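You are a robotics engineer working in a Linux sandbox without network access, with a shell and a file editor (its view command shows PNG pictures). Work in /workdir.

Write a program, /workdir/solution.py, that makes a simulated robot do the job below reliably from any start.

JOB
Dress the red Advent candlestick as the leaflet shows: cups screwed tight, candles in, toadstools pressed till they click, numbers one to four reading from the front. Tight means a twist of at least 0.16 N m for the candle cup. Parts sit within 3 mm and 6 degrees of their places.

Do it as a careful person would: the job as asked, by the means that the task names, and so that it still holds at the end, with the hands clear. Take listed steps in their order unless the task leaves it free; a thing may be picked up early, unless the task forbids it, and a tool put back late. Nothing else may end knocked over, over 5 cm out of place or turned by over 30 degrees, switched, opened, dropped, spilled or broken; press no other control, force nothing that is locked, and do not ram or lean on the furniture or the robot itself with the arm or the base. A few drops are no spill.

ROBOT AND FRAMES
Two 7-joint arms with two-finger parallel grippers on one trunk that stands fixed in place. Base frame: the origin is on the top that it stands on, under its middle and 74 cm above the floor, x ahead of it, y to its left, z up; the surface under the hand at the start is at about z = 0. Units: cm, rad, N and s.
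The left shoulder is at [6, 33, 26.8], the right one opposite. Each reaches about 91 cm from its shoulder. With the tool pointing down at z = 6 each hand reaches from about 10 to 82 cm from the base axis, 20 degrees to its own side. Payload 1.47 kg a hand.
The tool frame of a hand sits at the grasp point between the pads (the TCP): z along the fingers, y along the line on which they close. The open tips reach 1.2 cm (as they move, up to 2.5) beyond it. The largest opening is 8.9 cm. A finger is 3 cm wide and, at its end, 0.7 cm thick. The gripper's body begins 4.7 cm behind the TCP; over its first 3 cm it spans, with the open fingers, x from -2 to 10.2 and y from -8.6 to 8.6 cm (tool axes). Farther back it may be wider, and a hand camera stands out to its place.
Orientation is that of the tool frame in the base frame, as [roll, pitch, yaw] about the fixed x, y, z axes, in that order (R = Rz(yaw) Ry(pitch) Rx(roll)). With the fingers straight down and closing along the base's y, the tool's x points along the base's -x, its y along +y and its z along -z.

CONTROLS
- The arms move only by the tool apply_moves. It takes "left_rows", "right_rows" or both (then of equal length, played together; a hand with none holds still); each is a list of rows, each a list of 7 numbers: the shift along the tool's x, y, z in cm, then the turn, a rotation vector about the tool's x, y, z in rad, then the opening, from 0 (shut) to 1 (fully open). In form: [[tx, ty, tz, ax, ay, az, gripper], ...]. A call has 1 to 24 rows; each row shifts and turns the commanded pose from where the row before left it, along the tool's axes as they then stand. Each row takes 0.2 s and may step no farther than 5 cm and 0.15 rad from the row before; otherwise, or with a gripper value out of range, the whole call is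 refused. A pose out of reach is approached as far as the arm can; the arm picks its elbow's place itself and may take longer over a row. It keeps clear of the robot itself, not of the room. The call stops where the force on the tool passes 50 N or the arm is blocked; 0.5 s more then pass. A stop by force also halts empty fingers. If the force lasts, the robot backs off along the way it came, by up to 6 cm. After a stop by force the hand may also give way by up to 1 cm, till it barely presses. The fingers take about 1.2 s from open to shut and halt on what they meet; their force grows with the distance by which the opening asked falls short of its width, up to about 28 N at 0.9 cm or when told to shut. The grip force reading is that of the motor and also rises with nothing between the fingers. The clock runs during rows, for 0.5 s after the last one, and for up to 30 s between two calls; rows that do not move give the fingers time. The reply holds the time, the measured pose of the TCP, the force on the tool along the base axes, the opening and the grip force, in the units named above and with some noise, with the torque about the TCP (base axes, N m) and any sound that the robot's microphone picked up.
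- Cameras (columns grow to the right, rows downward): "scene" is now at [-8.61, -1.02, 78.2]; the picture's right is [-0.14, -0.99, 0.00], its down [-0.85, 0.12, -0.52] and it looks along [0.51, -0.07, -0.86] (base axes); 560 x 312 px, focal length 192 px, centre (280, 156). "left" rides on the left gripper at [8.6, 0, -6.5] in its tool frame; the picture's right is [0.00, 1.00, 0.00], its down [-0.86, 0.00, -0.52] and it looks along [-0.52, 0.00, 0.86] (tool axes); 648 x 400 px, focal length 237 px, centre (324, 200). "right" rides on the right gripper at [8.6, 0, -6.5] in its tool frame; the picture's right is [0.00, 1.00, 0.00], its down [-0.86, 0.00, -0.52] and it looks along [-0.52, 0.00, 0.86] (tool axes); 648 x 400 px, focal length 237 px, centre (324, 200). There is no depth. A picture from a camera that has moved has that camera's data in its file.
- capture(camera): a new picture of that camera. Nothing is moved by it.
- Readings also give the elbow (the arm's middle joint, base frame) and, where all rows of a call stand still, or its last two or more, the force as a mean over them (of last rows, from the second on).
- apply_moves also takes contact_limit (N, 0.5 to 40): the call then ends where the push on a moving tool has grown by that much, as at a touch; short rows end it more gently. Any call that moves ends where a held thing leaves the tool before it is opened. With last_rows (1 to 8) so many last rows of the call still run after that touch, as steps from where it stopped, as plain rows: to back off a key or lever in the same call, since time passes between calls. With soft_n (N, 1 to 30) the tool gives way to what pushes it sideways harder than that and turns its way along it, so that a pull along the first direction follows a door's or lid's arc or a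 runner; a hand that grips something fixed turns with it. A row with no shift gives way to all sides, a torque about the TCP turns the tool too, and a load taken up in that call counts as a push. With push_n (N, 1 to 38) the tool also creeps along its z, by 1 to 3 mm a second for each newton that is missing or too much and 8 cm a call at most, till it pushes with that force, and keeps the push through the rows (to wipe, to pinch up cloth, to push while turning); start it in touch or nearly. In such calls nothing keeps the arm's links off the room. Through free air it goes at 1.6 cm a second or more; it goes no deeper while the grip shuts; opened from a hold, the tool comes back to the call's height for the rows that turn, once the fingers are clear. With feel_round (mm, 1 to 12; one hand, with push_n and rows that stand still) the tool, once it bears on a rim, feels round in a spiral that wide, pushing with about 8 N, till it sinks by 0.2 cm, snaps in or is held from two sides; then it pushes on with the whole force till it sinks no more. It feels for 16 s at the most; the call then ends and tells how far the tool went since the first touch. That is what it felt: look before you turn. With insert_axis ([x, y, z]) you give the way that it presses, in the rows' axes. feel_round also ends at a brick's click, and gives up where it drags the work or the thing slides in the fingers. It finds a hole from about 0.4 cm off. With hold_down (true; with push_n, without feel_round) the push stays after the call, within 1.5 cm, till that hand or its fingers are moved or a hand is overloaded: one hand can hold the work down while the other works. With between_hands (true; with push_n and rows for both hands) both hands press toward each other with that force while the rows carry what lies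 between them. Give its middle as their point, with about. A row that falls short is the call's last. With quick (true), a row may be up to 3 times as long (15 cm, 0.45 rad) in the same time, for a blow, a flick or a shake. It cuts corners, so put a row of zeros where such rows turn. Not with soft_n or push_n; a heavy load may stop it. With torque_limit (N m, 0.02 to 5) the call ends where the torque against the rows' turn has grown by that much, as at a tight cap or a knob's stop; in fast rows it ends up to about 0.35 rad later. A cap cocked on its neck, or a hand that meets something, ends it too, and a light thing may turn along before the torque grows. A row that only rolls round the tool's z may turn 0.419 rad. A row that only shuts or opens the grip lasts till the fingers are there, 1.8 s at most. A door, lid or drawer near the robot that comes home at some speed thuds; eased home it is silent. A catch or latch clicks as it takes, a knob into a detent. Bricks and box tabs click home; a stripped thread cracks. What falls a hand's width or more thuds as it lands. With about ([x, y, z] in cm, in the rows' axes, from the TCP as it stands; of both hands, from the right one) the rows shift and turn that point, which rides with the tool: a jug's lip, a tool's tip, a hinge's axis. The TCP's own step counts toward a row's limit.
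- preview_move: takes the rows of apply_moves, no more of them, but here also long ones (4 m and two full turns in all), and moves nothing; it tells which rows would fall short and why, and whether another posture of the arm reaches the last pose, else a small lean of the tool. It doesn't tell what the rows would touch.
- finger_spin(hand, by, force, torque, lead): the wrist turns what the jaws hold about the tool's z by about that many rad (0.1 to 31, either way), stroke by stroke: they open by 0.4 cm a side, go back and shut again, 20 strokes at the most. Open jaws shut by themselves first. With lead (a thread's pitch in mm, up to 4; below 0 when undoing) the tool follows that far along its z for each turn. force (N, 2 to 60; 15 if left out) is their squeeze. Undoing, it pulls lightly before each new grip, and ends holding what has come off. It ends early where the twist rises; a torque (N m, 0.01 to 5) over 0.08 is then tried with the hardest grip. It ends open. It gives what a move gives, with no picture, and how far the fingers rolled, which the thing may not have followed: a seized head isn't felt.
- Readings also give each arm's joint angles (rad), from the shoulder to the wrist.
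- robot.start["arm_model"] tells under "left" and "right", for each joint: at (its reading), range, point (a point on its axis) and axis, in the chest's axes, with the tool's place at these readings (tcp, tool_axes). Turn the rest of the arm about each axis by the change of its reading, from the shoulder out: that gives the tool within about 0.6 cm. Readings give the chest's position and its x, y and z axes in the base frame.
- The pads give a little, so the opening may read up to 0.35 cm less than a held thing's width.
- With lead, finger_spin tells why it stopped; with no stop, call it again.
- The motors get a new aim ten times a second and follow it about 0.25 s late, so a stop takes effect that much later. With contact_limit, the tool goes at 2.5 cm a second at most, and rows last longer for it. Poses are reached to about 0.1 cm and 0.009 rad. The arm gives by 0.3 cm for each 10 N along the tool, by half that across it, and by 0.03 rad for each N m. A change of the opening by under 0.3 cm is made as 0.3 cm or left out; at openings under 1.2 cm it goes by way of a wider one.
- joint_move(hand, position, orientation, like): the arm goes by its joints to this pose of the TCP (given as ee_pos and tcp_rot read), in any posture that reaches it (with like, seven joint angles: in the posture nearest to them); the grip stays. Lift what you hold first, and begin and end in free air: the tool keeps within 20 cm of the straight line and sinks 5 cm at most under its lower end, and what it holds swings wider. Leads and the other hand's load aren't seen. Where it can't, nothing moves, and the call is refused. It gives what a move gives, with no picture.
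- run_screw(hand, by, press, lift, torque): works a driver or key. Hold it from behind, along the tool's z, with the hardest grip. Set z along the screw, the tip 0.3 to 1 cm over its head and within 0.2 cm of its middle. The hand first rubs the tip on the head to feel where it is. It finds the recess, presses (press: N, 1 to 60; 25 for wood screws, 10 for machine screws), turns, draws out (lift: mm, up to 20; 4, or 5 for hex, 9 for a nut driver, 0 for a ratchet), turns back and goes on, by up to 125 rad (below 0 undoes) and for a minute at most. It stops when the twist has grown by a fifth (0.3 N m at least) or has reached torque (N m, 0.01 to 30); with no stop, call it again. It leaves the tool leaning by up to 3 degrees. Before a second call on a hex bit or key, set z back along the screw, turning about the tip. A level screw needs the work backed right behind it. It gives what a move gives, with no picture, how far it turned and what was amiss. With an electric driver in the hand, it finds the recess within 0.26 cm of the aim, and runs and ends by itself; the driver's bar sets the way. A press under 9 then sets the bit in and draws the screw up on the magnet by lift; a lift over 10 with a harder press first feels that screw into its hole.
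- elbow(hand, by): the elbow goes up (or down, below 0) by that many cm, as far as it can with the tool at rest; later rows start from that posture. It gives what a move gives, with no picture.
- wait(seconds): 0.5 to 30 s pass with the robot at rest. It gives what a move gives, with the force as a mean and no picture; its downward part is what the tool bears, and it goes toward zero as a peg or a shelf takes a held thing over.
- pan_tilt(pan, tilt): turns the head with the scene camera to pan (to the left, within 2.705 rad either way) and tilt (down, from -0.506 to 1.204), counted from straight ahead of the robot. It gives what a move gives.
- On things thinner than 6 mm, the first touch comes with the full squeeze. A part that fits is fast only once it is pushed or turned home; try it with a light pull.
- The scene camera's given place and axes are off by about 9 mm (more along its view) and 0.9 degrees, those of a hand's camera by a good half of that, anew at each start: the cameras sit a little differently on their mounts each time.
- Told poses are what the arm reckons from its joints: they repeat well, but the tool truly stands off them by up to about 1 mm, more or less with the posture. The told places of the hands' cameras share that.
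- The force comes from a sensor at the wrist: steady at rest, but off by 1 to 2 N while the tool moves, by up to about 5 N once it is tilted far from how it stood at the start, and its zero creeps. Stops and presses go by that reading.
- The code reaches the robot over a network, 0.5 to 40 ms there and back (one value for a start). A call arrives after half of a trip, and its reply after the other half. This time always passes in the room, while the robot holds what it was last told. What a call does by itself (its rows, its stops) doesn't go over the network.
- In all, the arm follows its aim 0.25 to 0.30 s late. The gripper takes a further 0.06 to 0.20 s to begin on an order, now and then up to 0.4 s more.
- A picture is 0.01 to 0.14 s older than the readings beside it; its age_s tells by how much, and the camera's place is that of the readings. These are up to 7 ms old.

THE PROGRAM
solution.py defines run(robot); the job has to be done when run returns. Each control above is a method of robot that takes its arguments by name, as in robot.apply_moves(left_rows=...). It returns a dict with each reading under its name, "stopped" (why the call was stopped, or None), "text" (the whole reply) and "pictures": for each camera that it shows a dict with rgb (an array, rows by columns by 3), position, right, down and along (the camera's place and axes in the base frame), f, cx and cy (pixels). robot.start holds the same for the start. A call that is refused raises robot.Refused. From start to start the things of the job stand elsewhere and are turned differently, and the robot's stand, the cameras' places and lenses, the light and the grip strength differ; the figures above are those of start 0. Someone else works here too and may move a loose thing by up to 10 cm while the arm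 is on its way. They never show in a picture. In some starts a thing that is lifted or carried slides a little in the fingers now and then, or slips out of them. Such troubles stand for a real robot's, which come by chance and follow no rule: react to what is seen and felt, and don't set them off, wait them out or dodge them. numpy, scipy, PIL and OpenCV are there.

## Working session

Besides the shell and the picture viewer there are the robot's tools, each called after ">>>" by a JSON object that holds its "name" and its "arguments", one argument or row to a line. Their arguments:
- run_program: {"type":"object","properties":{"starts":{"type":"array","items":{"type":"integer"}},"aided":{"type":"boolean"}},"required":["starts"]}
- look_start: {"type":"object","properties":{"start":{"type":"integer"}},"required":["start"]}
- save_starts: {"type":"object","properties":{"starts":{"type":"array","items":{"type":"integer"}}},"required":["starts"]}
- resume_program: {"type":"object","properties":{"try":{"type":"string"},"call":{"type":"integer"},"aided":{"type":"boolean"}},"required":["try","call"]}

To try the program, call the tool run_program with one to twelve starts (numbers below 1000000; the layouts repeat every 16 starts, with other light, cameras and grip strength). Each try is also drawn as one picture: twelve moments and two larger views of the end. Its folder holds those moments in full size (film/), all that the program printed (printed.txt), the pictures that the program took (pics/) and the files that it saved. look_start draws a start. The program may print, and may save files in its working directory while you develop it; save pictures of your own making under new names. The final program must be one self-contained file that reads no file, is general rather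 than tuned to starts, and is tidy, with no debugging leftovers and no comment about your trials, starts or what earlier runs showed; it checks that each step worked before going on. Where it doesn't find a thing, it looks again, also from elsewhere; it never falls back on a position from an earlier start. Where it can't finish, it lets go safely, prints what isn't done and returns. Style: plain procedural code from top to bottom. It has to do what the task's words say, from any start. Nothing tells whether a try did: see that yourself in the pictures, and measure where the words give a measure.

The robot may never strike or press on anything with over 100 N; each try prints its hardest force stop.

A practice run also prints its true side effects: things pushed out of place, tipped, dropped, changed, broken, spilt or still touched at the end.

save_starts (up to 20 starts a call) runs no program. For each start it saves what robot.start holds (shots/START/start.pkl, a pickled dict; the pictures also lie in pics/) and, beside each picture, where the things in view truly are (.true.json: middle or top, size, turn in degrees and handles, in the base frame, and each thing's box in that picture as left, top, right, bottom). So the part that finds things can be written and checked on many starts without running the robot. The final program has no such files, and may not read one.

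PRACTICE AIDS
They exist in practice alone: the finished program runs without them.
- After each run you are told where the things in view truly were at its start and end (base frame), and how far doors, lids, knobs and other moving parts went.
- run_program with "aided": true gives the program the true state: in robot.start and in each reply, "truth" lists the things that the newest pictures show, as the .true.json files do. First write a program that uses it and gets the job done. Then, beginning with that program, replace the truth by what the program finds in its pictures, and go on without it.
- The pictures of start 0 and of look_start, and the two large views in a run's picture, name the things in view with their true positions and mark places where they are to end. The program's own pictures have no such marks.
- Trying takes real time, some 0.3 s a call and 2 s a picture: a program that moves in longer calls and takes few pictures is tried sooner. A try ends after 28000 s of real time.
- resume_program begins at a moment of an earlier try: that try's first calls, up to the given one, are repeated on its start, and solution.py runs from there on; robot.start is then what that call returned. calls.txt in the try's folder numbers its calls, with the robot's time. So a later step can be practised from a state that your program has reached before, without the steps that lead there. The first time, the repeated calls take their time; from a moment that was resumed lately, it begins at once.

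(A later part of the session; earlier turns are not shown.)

```bash
cd /workdir && cat mont.py crop.py && ls runs/009_start5 runs/009_start8 runs/005_start0 runs/006_start0 runs/003_start0 && python -c "
import pickle
d=pickle.load(open('runs/009_start8/001_scene.pkl','rb'))
for t in d['truth']: print(t)
print({k:v for k,v in d['pic'].items() if k!='rgb'})
"
```

```text
import sys,cv2,numpy as np
# usage: mont.py out scale cols files...
out=sys.argv[1]; sc=float(sys.argv[2]); cols=int(sys.argv[3]); ims=[]
for f in sys.argv[4:]:
    im=cv2.imread(f)
    if im.shape[1]==648: im=im[::-1,::-1]
    im=cv2.resize(im,(int(648*sc),int(400*sc)),interpolation=cv2.INTER_CUBIC if sc>1 else cv2.INTER_AREA)
    cv2.putText(im,f.split('/')[-1][:-4],(5,im.shape[0]-8),0,0.5,(0,255,255),1)
    ims.append(im)
while len(ims)%cols: ims.append(np.zeros_like(ims[0]))
cv2.imwrite(out,np.vstack([np.hstack(ims[i:i+cols]) for i in range(0,len(ims),cols)]))
import sys,cv2,numpy as np
# crop.py out cols scale x0 y0 x1 y1 files   (coordinates in the upright picture)
out=sys.argv[1]; cols=int(sys.argv[2]); sc=float(sys.argv[3]); x0,y0,x1,y1=map(int,sys.argv[4:8]); ims=[]
for f in sys.argv[8:]:
    im=cv2.imread(f)[::-1,::-1][y0:y1,x0:x1]; im=(255*(im/255)**0.7).astype(np.uint8)
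    im=cv2.resize(im,None,fx=sc,fy=sc,interpolation=cv2.INTER_CUBIC)
    cv2.putText(im,f.split('/')[-1][:-4],(5,im.shape[0]-8),0,0.5,(0,255,255),1); ims.append(im)
while len(ims)%cols: ims.append(np.zeros_like(ims[0]))
cv2.imwrite(out,np.vstack([np.hstack(ims[i:i+cols]) for i in range(0,len(ims),cols)]))
runs/003_start0:
calls.txt
candles.pkl
candles.png
cups1.pkl
cups1.png
cups2.pkl
cups2.png
film
film.png
leaf.pkl
leaf.png
pics
printed.txt
signs1.pkl
signs1.png
signs2.pkl
signs2.png
solution.py
toads1.pkl
toads1.png
toads2.pkl
toads2.png
trough1.pkl
trough1.png
trough2.pkl
trough2.png
trough3.pkl
trough3.png

runs/005_start0:
calls.txt
cup_above.pkl
cup_above.png
cup_done.pkl
cup_done.png
cup_grip.pkl
cup_grip.png
cup_open.pkl
cup_open.png
cup_over.pkl
cup_over.png
cup_own.pkl
cup_own.png
cup_side.pkl
cup_side.png
cup_spun.pkl
cup_spun.png
cup_spun2.pkl
cup_spun2.png
cup_touch.pkl
cup_touch.png
film
film.png
pics
printed.txt
solution.py

runs/006_start0:
calls.txt
cand_above.pkl
cand_above.png
cand_done.pkl
cand_done.png
cand_grip.pkl
cand_grip.png
cand_open.pkl
cand_open.png
cand_over.pkl
cand_over.png
cand_own.pkl
cand_own.png
cand_side.pkl
cand_side.png
film
film.png
pics
printed.txt
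sign_above.pkl
sign_above.png
sign_done.pkl
sign_done.png
sign_grip.pkl
sign_grip.png
sign_open.pkl
sign_open.png
sign_over.pkl
sign_over.png
sign_own.pkl
sign_own.png
sign_side.pkl
sign_side.png
sign_side2.pkl
sign_side2.png
solution.py
toad_above.pkl
toad_above.png
toad_done.pkl
toad_done.png
toad_grip.pkl
toad_grip.png
toad_open.pkl
toad_open.png
toad_over.pkl
toad_over.png
toad_own.pkl
toad_own.png
toad_side.pkl
toad_side.png

runs/009_start5:
001_scene.pkl
002_cal_left.pkl
003_cal_left.pkl
004_cal_left.pkl
005_survey_cup.pkl
006_hover_cup.pkl
007_grip_cup.pkl
008_over_cup.pkl
009_hover_cup.pkl
010_grip_cup.pkl
011_over_cup.pkl
012_hover_cup.pkl
013_grip_cup.pkl
014_over_cup.pkl
015_hover_cup.pkl
016_grip_cup.pkl
017_over_cup.pkl
018_survey_advent.pkl
019_hover_advent.pkl
020_grip_advent.pkl
021_over_advent.pkl
022_hover_advent.pkl
023_grip_advent.pkl
024_over_advent.pkl
025_hover_advent.pkl
026_grip_advent.pkl
027_over_advent.pkl
028_hover_advent.pkl
029_grip_advent.pkl
030_over_advent.pkl
031_cal_right.pkl
032_cal_right.pkl
033_cal_right.pkl
034_survey_toadstool.pkl
035_hover_toadstool.pkl
036_grip_toadstool.pkl
037_over_toadstool.pkl
038_hover_toadstool.pkl
039_grip_toadstool.pkl
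040_over_toadstool.pkl
041_hover_toadstool.pkl
042_grip_toadstool.pkl
043_over_toadstool.pkl
044_survey_sign.pkl
045_survey_sign.pkl
046_hover_sign.pkl
047_grip_sign.pkl
048_over_sign.pkl
049_hover_sign.pkl
050_grip_sign.pkl
051_over_sign.pkl
052_hover_sign.pkl
053_grip_sign.pkl
054_over_sign.pkl
055_hover_sign.pkl
056_grip_sign.pkl
057_over_sign.pkl
calls.txt
film
film.png
log.txt
pics
printed.txt
solution.py

runs/009_start8:
001_scene.pkl
002_cal_left.pkl
003_cal_left.pkl
004_cal_left.pkl
005_survey_cup.pkl
006_hover_cup.pkl
007_grip_cup.pkl
008_over_cup.pkl
009_hover_cup.pkl
010_grip_cup.pkl
011_over_cup.pkl
012_hover_cup.pkl
013_grip_cup.pkl
014_over_cup.pkl
015_hover_cup.pkl
016_grip_cup.pkl
017_over_cup.pkl
018_survey_advent.pkl
019_hover_advent.pkl
020_grip_advent.pkl
021_over_advent.pkl
022_hover_advent.pkl
023_grip_advent.pkl
024_over_advent.pkl
025_hover_advent.pkl
026_grip_advent.pkl
027_over_advent.pkl
028_hover_advent.pkl
029_grip_advent.pkl
030_over_advent.pkl
031_cal_right.pkl
032_cal_right.pkl
033_cal_right.pkl
034_survey_toadstool.pkl
035_hover_toadstool.pkl
036_grip_toadstool.pkl
037_over_toadstool.pkl
038_lying.pkl
039_lying.pkl
040_survey_sign.pkl
041_survey_sign.pkl
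042_hover_sign.pkl
043_grip_sign.pkl
044_over_sign.pkl
045_hover_sign.pkl
046_grip_sign.pkl
047_over_sign.pkl
048_hover_sign.pkl
049_grip_sign.pkl
050_over_sign.pkl
051_hover_sign.pkl
052_grip_sign.pkl
053_over_sign.pkl
calls.txt
film
film.png
log.txt
pics
printed.txt
solution.py
{'name': 'candle trough', 'centre': [25.2, -1.8, 3.1], 'size': [34.0, 10.0, 4.3], 'yaw': -102.0, 'tilt': 0, 'foot_top_z': [0.9, 5.2]}
{'name': 'advent candle', 'centre': [39.3, 24.2, 6.9], 'size': [2.2, 2.2, 11.9], 'yaw': -91.0, 'tilt': 0, 'foot_top_z': [0.9, 12.8]}
{'name': 'advent candle', 'centre': [39.4, 32.7, 6.9], 'size': [2.2, 2.2, 11.9], 'yaw': -91.0, 'tilt': 0, 'foot_top_z': [0.9, 12.8]}
{'name': 'advent candle', 'centre': [46.8, 24.1, 6.9], 'size': [2.2, 2.2, 11.9], 'yaw': -91.0, 'tilt': 0, 'foot_top_z': [0.9, 12.8]}
{'name': 'advent candle', 'centre': [46.9, 32.6, 6.9], 'size': [2.2, 2.2, 11.9], 'yaw': -91.0, 'tilt': 0, 'foot_top_z': [0.9, 12.8]}
{'name': 'number one sign', 'centre': [30.6, -35.2, 4.2], 'size': [3.0, 0.6, 6.1], 'yaw': -91.0, 'tilt': 0, 'foot_top_z': [1.1, 7.2]}
{'name': 'number two sign', 'centre': [23.2, -26.6, 4.2], 'size': [3.0, 0.6, 6.1], 'yaw': -91.0, 'tilt': 0, 'foot_top_z': [1.1, 7.2]}
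{'name': 'number three sign', 'centre': [23.1, -35.1, 4.2], 'size': [3.0, 0.6, 6.1], 'yaw': -91.0, 'tilt': 0, 'foot_top_z': [1.1, 7.2]}
{'name': 'number four sign', 'centre': [30.7, -26.7, 4.2], 'size': [3.0, 0.6, 6.1], 'yaw': -91.0, 'tilt': 0, 'foot_top_z': [1.1, 7.2]}
{'name': 'candle cup', 'centre': [23.8, 24.4, 2.8], 'size': [4.0, 4.0, 3.8], 'yaw': -91.0, 'tilt': 0, 'foot_top_z': [0.9, 4.7]}
{'name': 'candle cup', 'centre': [23.9, 32.9, 2.8], 'size': [4.0, 4.0, 3.8], 'yaw': -91.0, 'tilt': 0, 'foot_top_z': [0.9, 4.7]}
{'name': 'candle cup', 'centre': [31.3, 24.3, 2.8], 'size': [4.0, 4.0, 3.8], 'yaw': -91.0, 'tilt': 0, 'foot_top_z': [0.9, 4.7]}
{'name': 'candle cup', 'centre': [32.6, 33.0, 2.8], 'size': [4.0, 4.0, 3.8], 'yaw': 80.0, 'tilt': 0, 'foot_top_z': [0.9, 4.7]}
{'name': 'wooden toadstool', 'centre': [39.2, -23.8, 3.6], 'size': [3.0, 3.0, 5.0], 'yaw': -91.0, 'tilt': 0, 'foot_top_z': [1.1, 6.1]}
{'name': 'wooden toadstool', 'centre': [40.7, -29.2, 2.4], 'size': [3.0, 3.0, 5.0], 'yaw': -26.0, 'tilt': 92, 'foot_top_z': [0.9, 4.0]}
{'name': 'wooden toadstool', 'centre': [40.3, -35.8, 2.1], 'size': [3.0, 3.0, 5.0], 'yaw': 96.0, 'tilt': 73, 'foot_top_z': [-0.5, 4.6]}
{'position': array([-9.12,  0.  , 77.67]), 'right': array([ 8.e-04, -1.e+00,  0.e+00]), 'down': array([-8.917e-01, -7.000e-04, -4.527e-01]), 'along': array([ 4.527e-01,  4.000e-04, -8.917e-01]), 'f': 223.2, 'cx': 280.0, 'cy': 156.0, 'age_s': 0.028}
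```

View /workdir/start0/pics/000_scene.png

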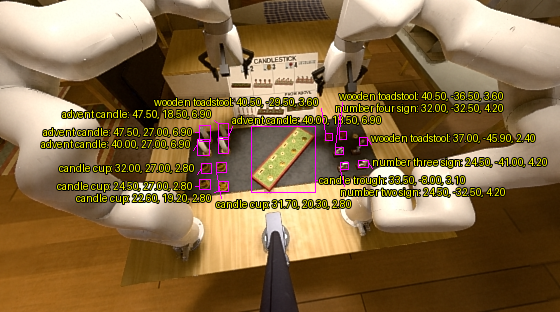

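```bash
cd /workdir && cat > pv.py <<'EOF'
import sys,cv2,pickle,numpy as np
# pv.py out cols scale [x0 y0 x1 y1] files(.pkl)  - upright pictures
a=sys.argv[1:]; out=a[0]; cols=int(a[1]); sc=float(a[2]); a=a[3:]; box=None
if a[0].lstrip('-').isdigit(): box=list(map(int,a[:4])); a=a[4:]
ims=[]
for f in a:
    im=pickle.load(open(f,'rb'))['pic']['rgb'][...,::-1]
    if im.shape[1]==648: im=im[::-1,::-1]
    if box: im=im[box[1]:box[3],box[0]:box[2]]
    im=cv2.resize(np.ascontiguousarray(im),None,fx=sc,fy=sc,interpolation=cv2.INTER_CUBIC if sc>1 else cv2.INTER_AREA)
    cv2.putText(im,f.split('start')[-1][:-4],(3,im.shape[0]-5),0,0.4,(0,255,255),1); ims.append(im)
H=max(i.shape[0] for i in ims); W=max(i.shape[1] for i in ims)
ims=[cv2.copyMakeBorder(i,0,H-i.shape[0],0,W-i.shape[1],0) for i in ims]
while len(ims)%cols: ims.append(np.zeros_like(ims[0]))
cv2.imwrite(out,np.vstack([np.hstack(ims[i:i+cols]) for i in range(0,len(ims),cols)]))
EOF
python pv.py v/a.png 3 0.9 runs/009_start5/{001*,002*,005*,006*,007*,008*,018*,019*,020*,021*,034*,035*}; python pv.py v/b.png 3 0.9 runs/009_start5/{036*,037*,044*,045*,046*,047*,048*} runs/009_start8/{034*,038*}
```

```text
(no output)
```

View /workdir/v/a.png

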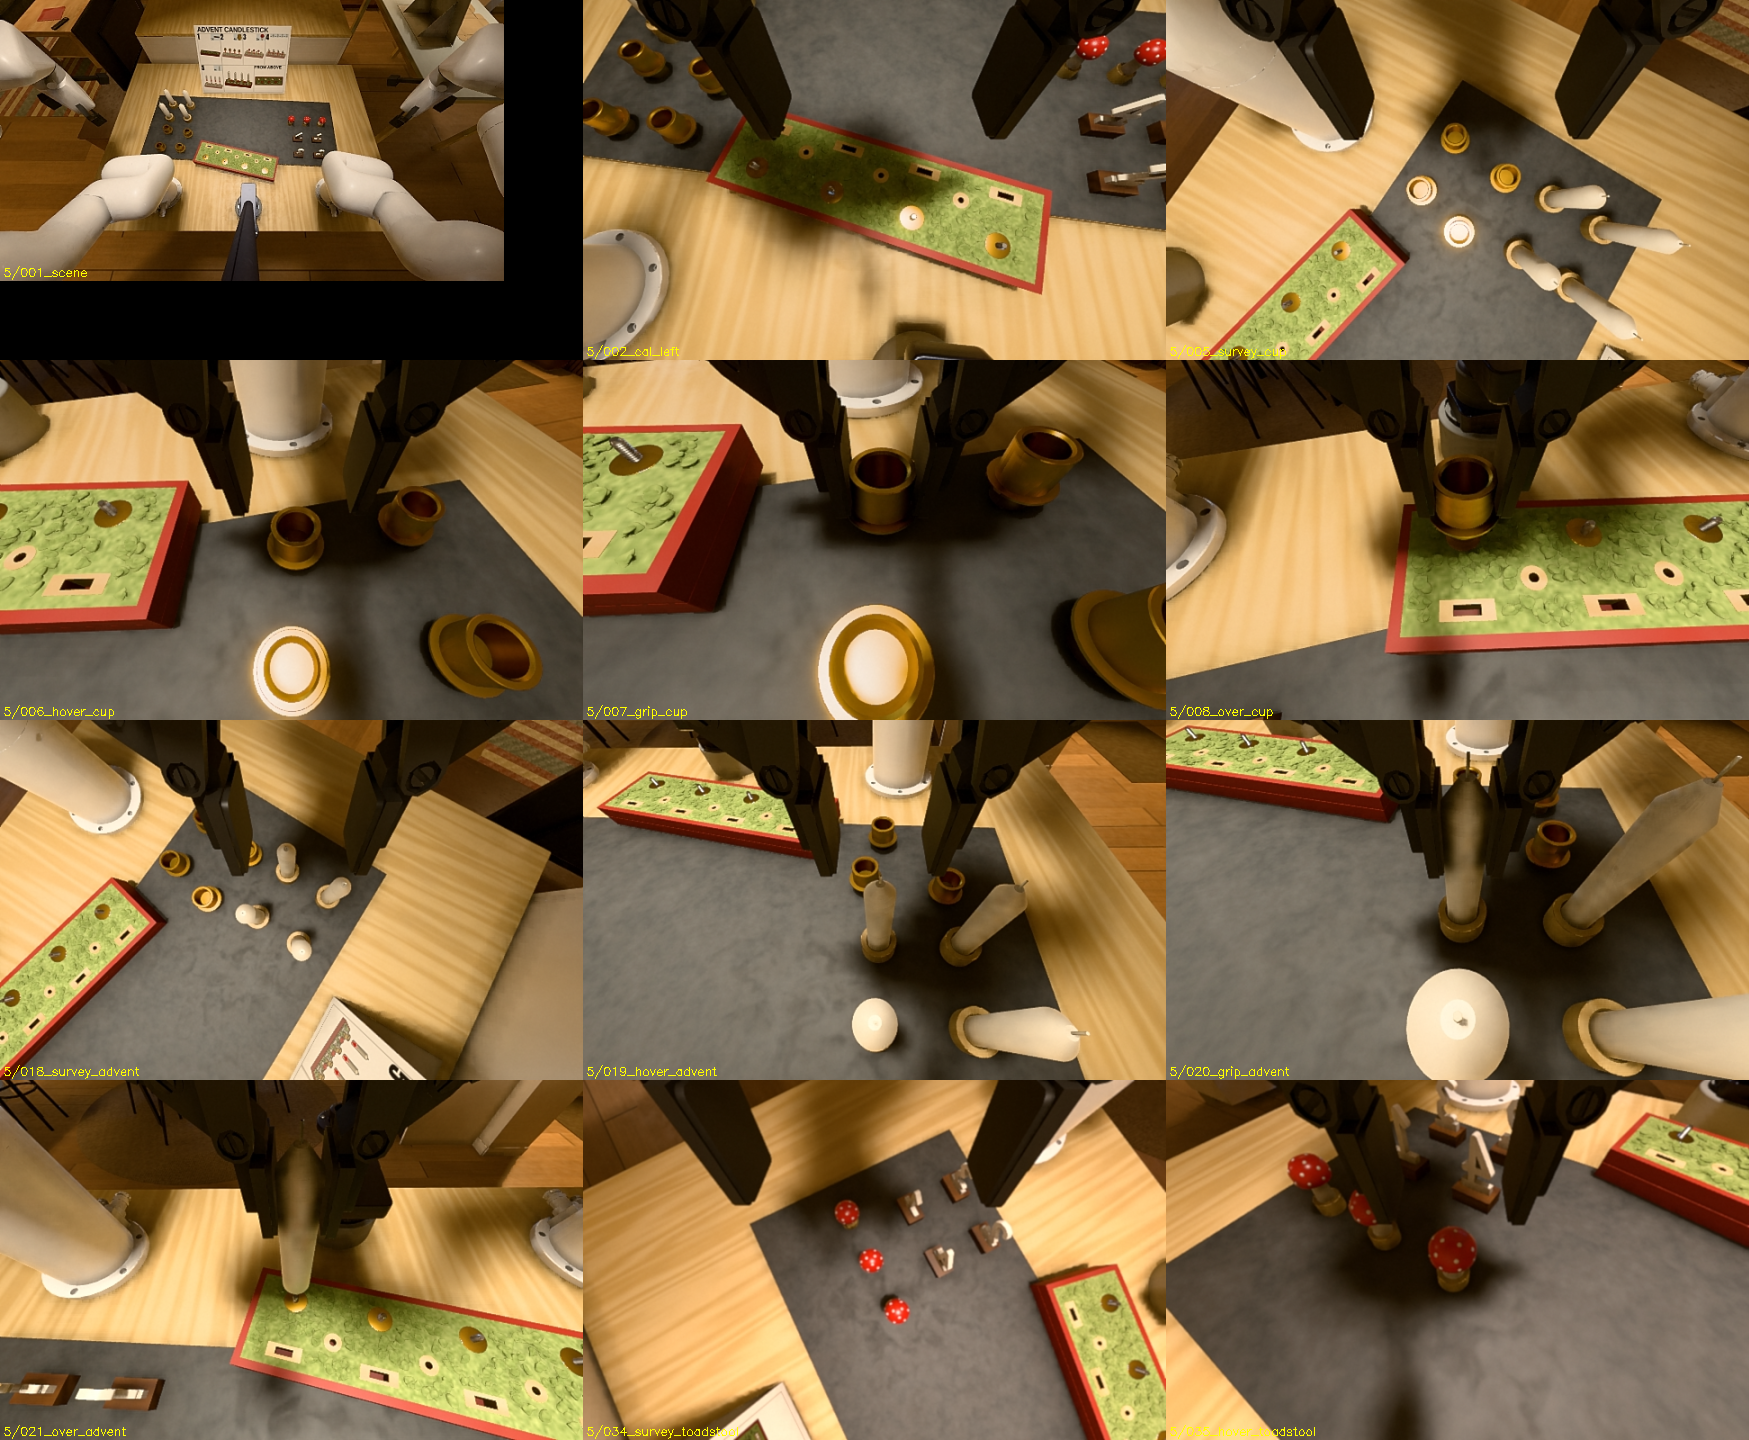

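View /workdir/v/b.png

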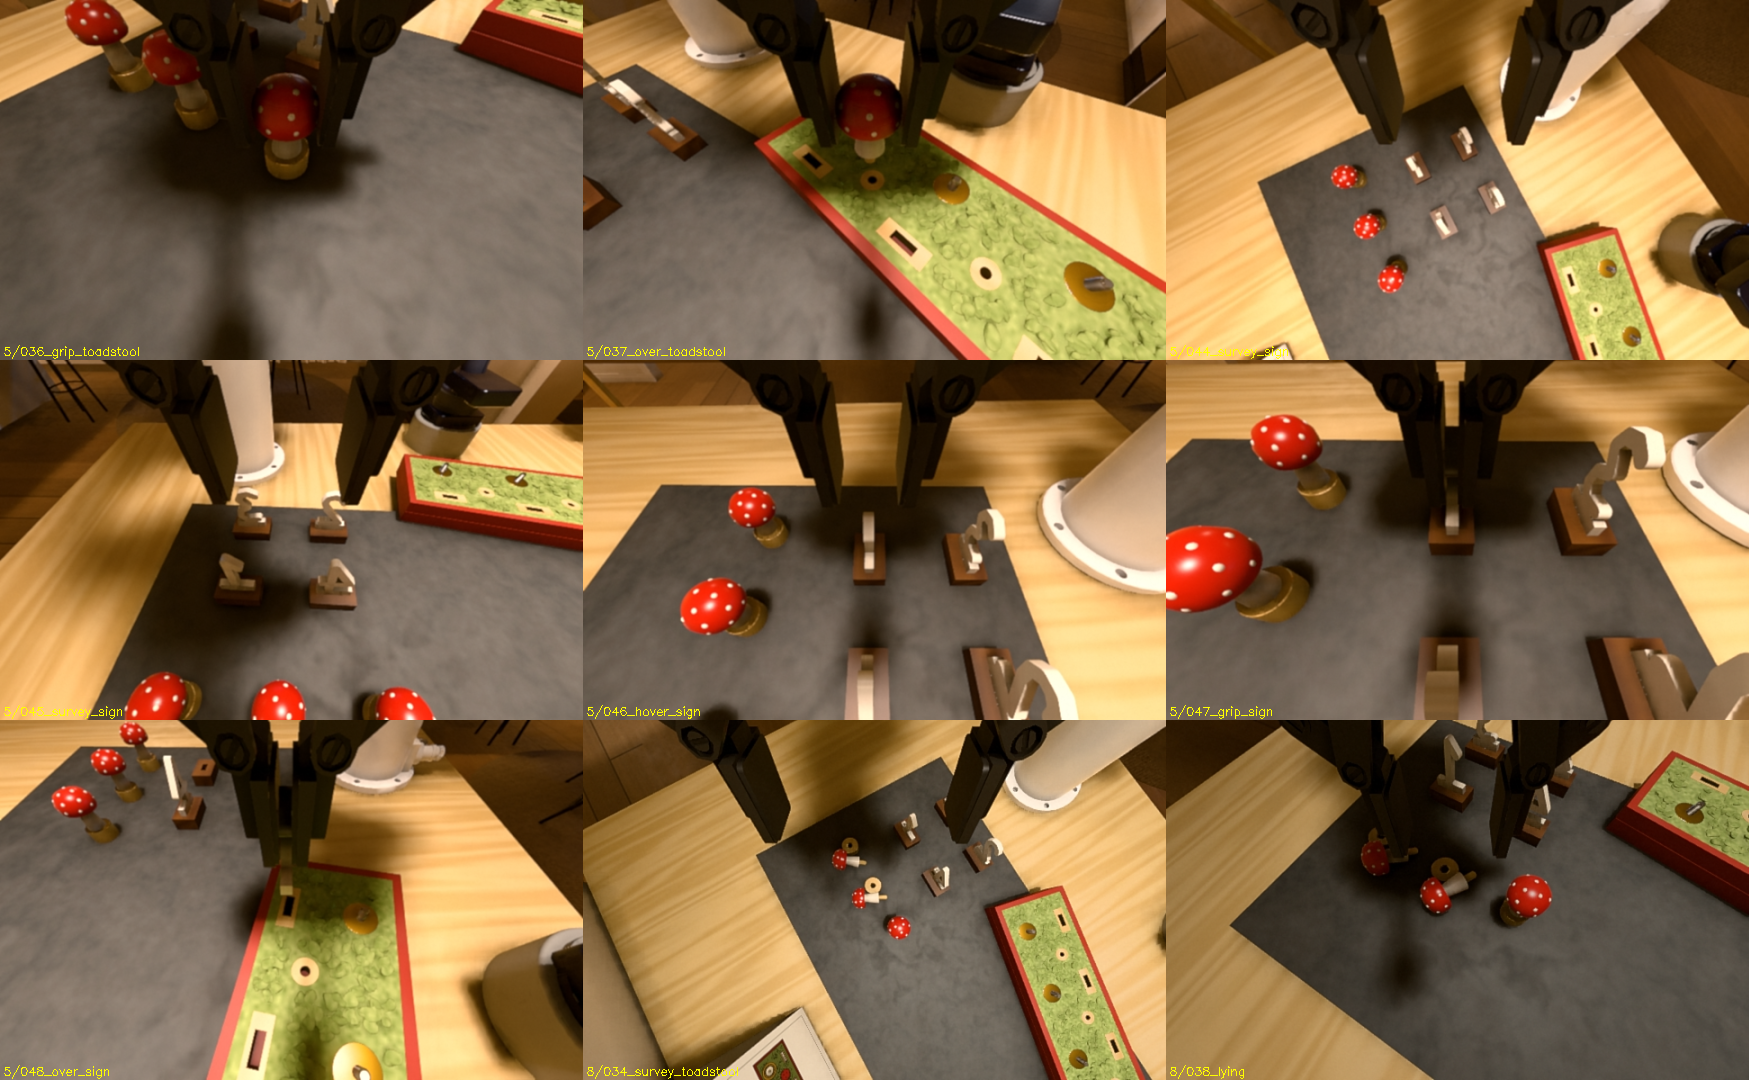

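```bash
cd /workdir && python pv.py v/a.png 3 0.9 runs/005_start0/cup_side.pkl runs/006_start0/{toad_side,sign_side,sign_side2,cand_side}.pkl runs/003_start0/{signs1,signs2,toads1,toads2,cups1,cups2,candles}.pkl
```

```text
(no output)
```

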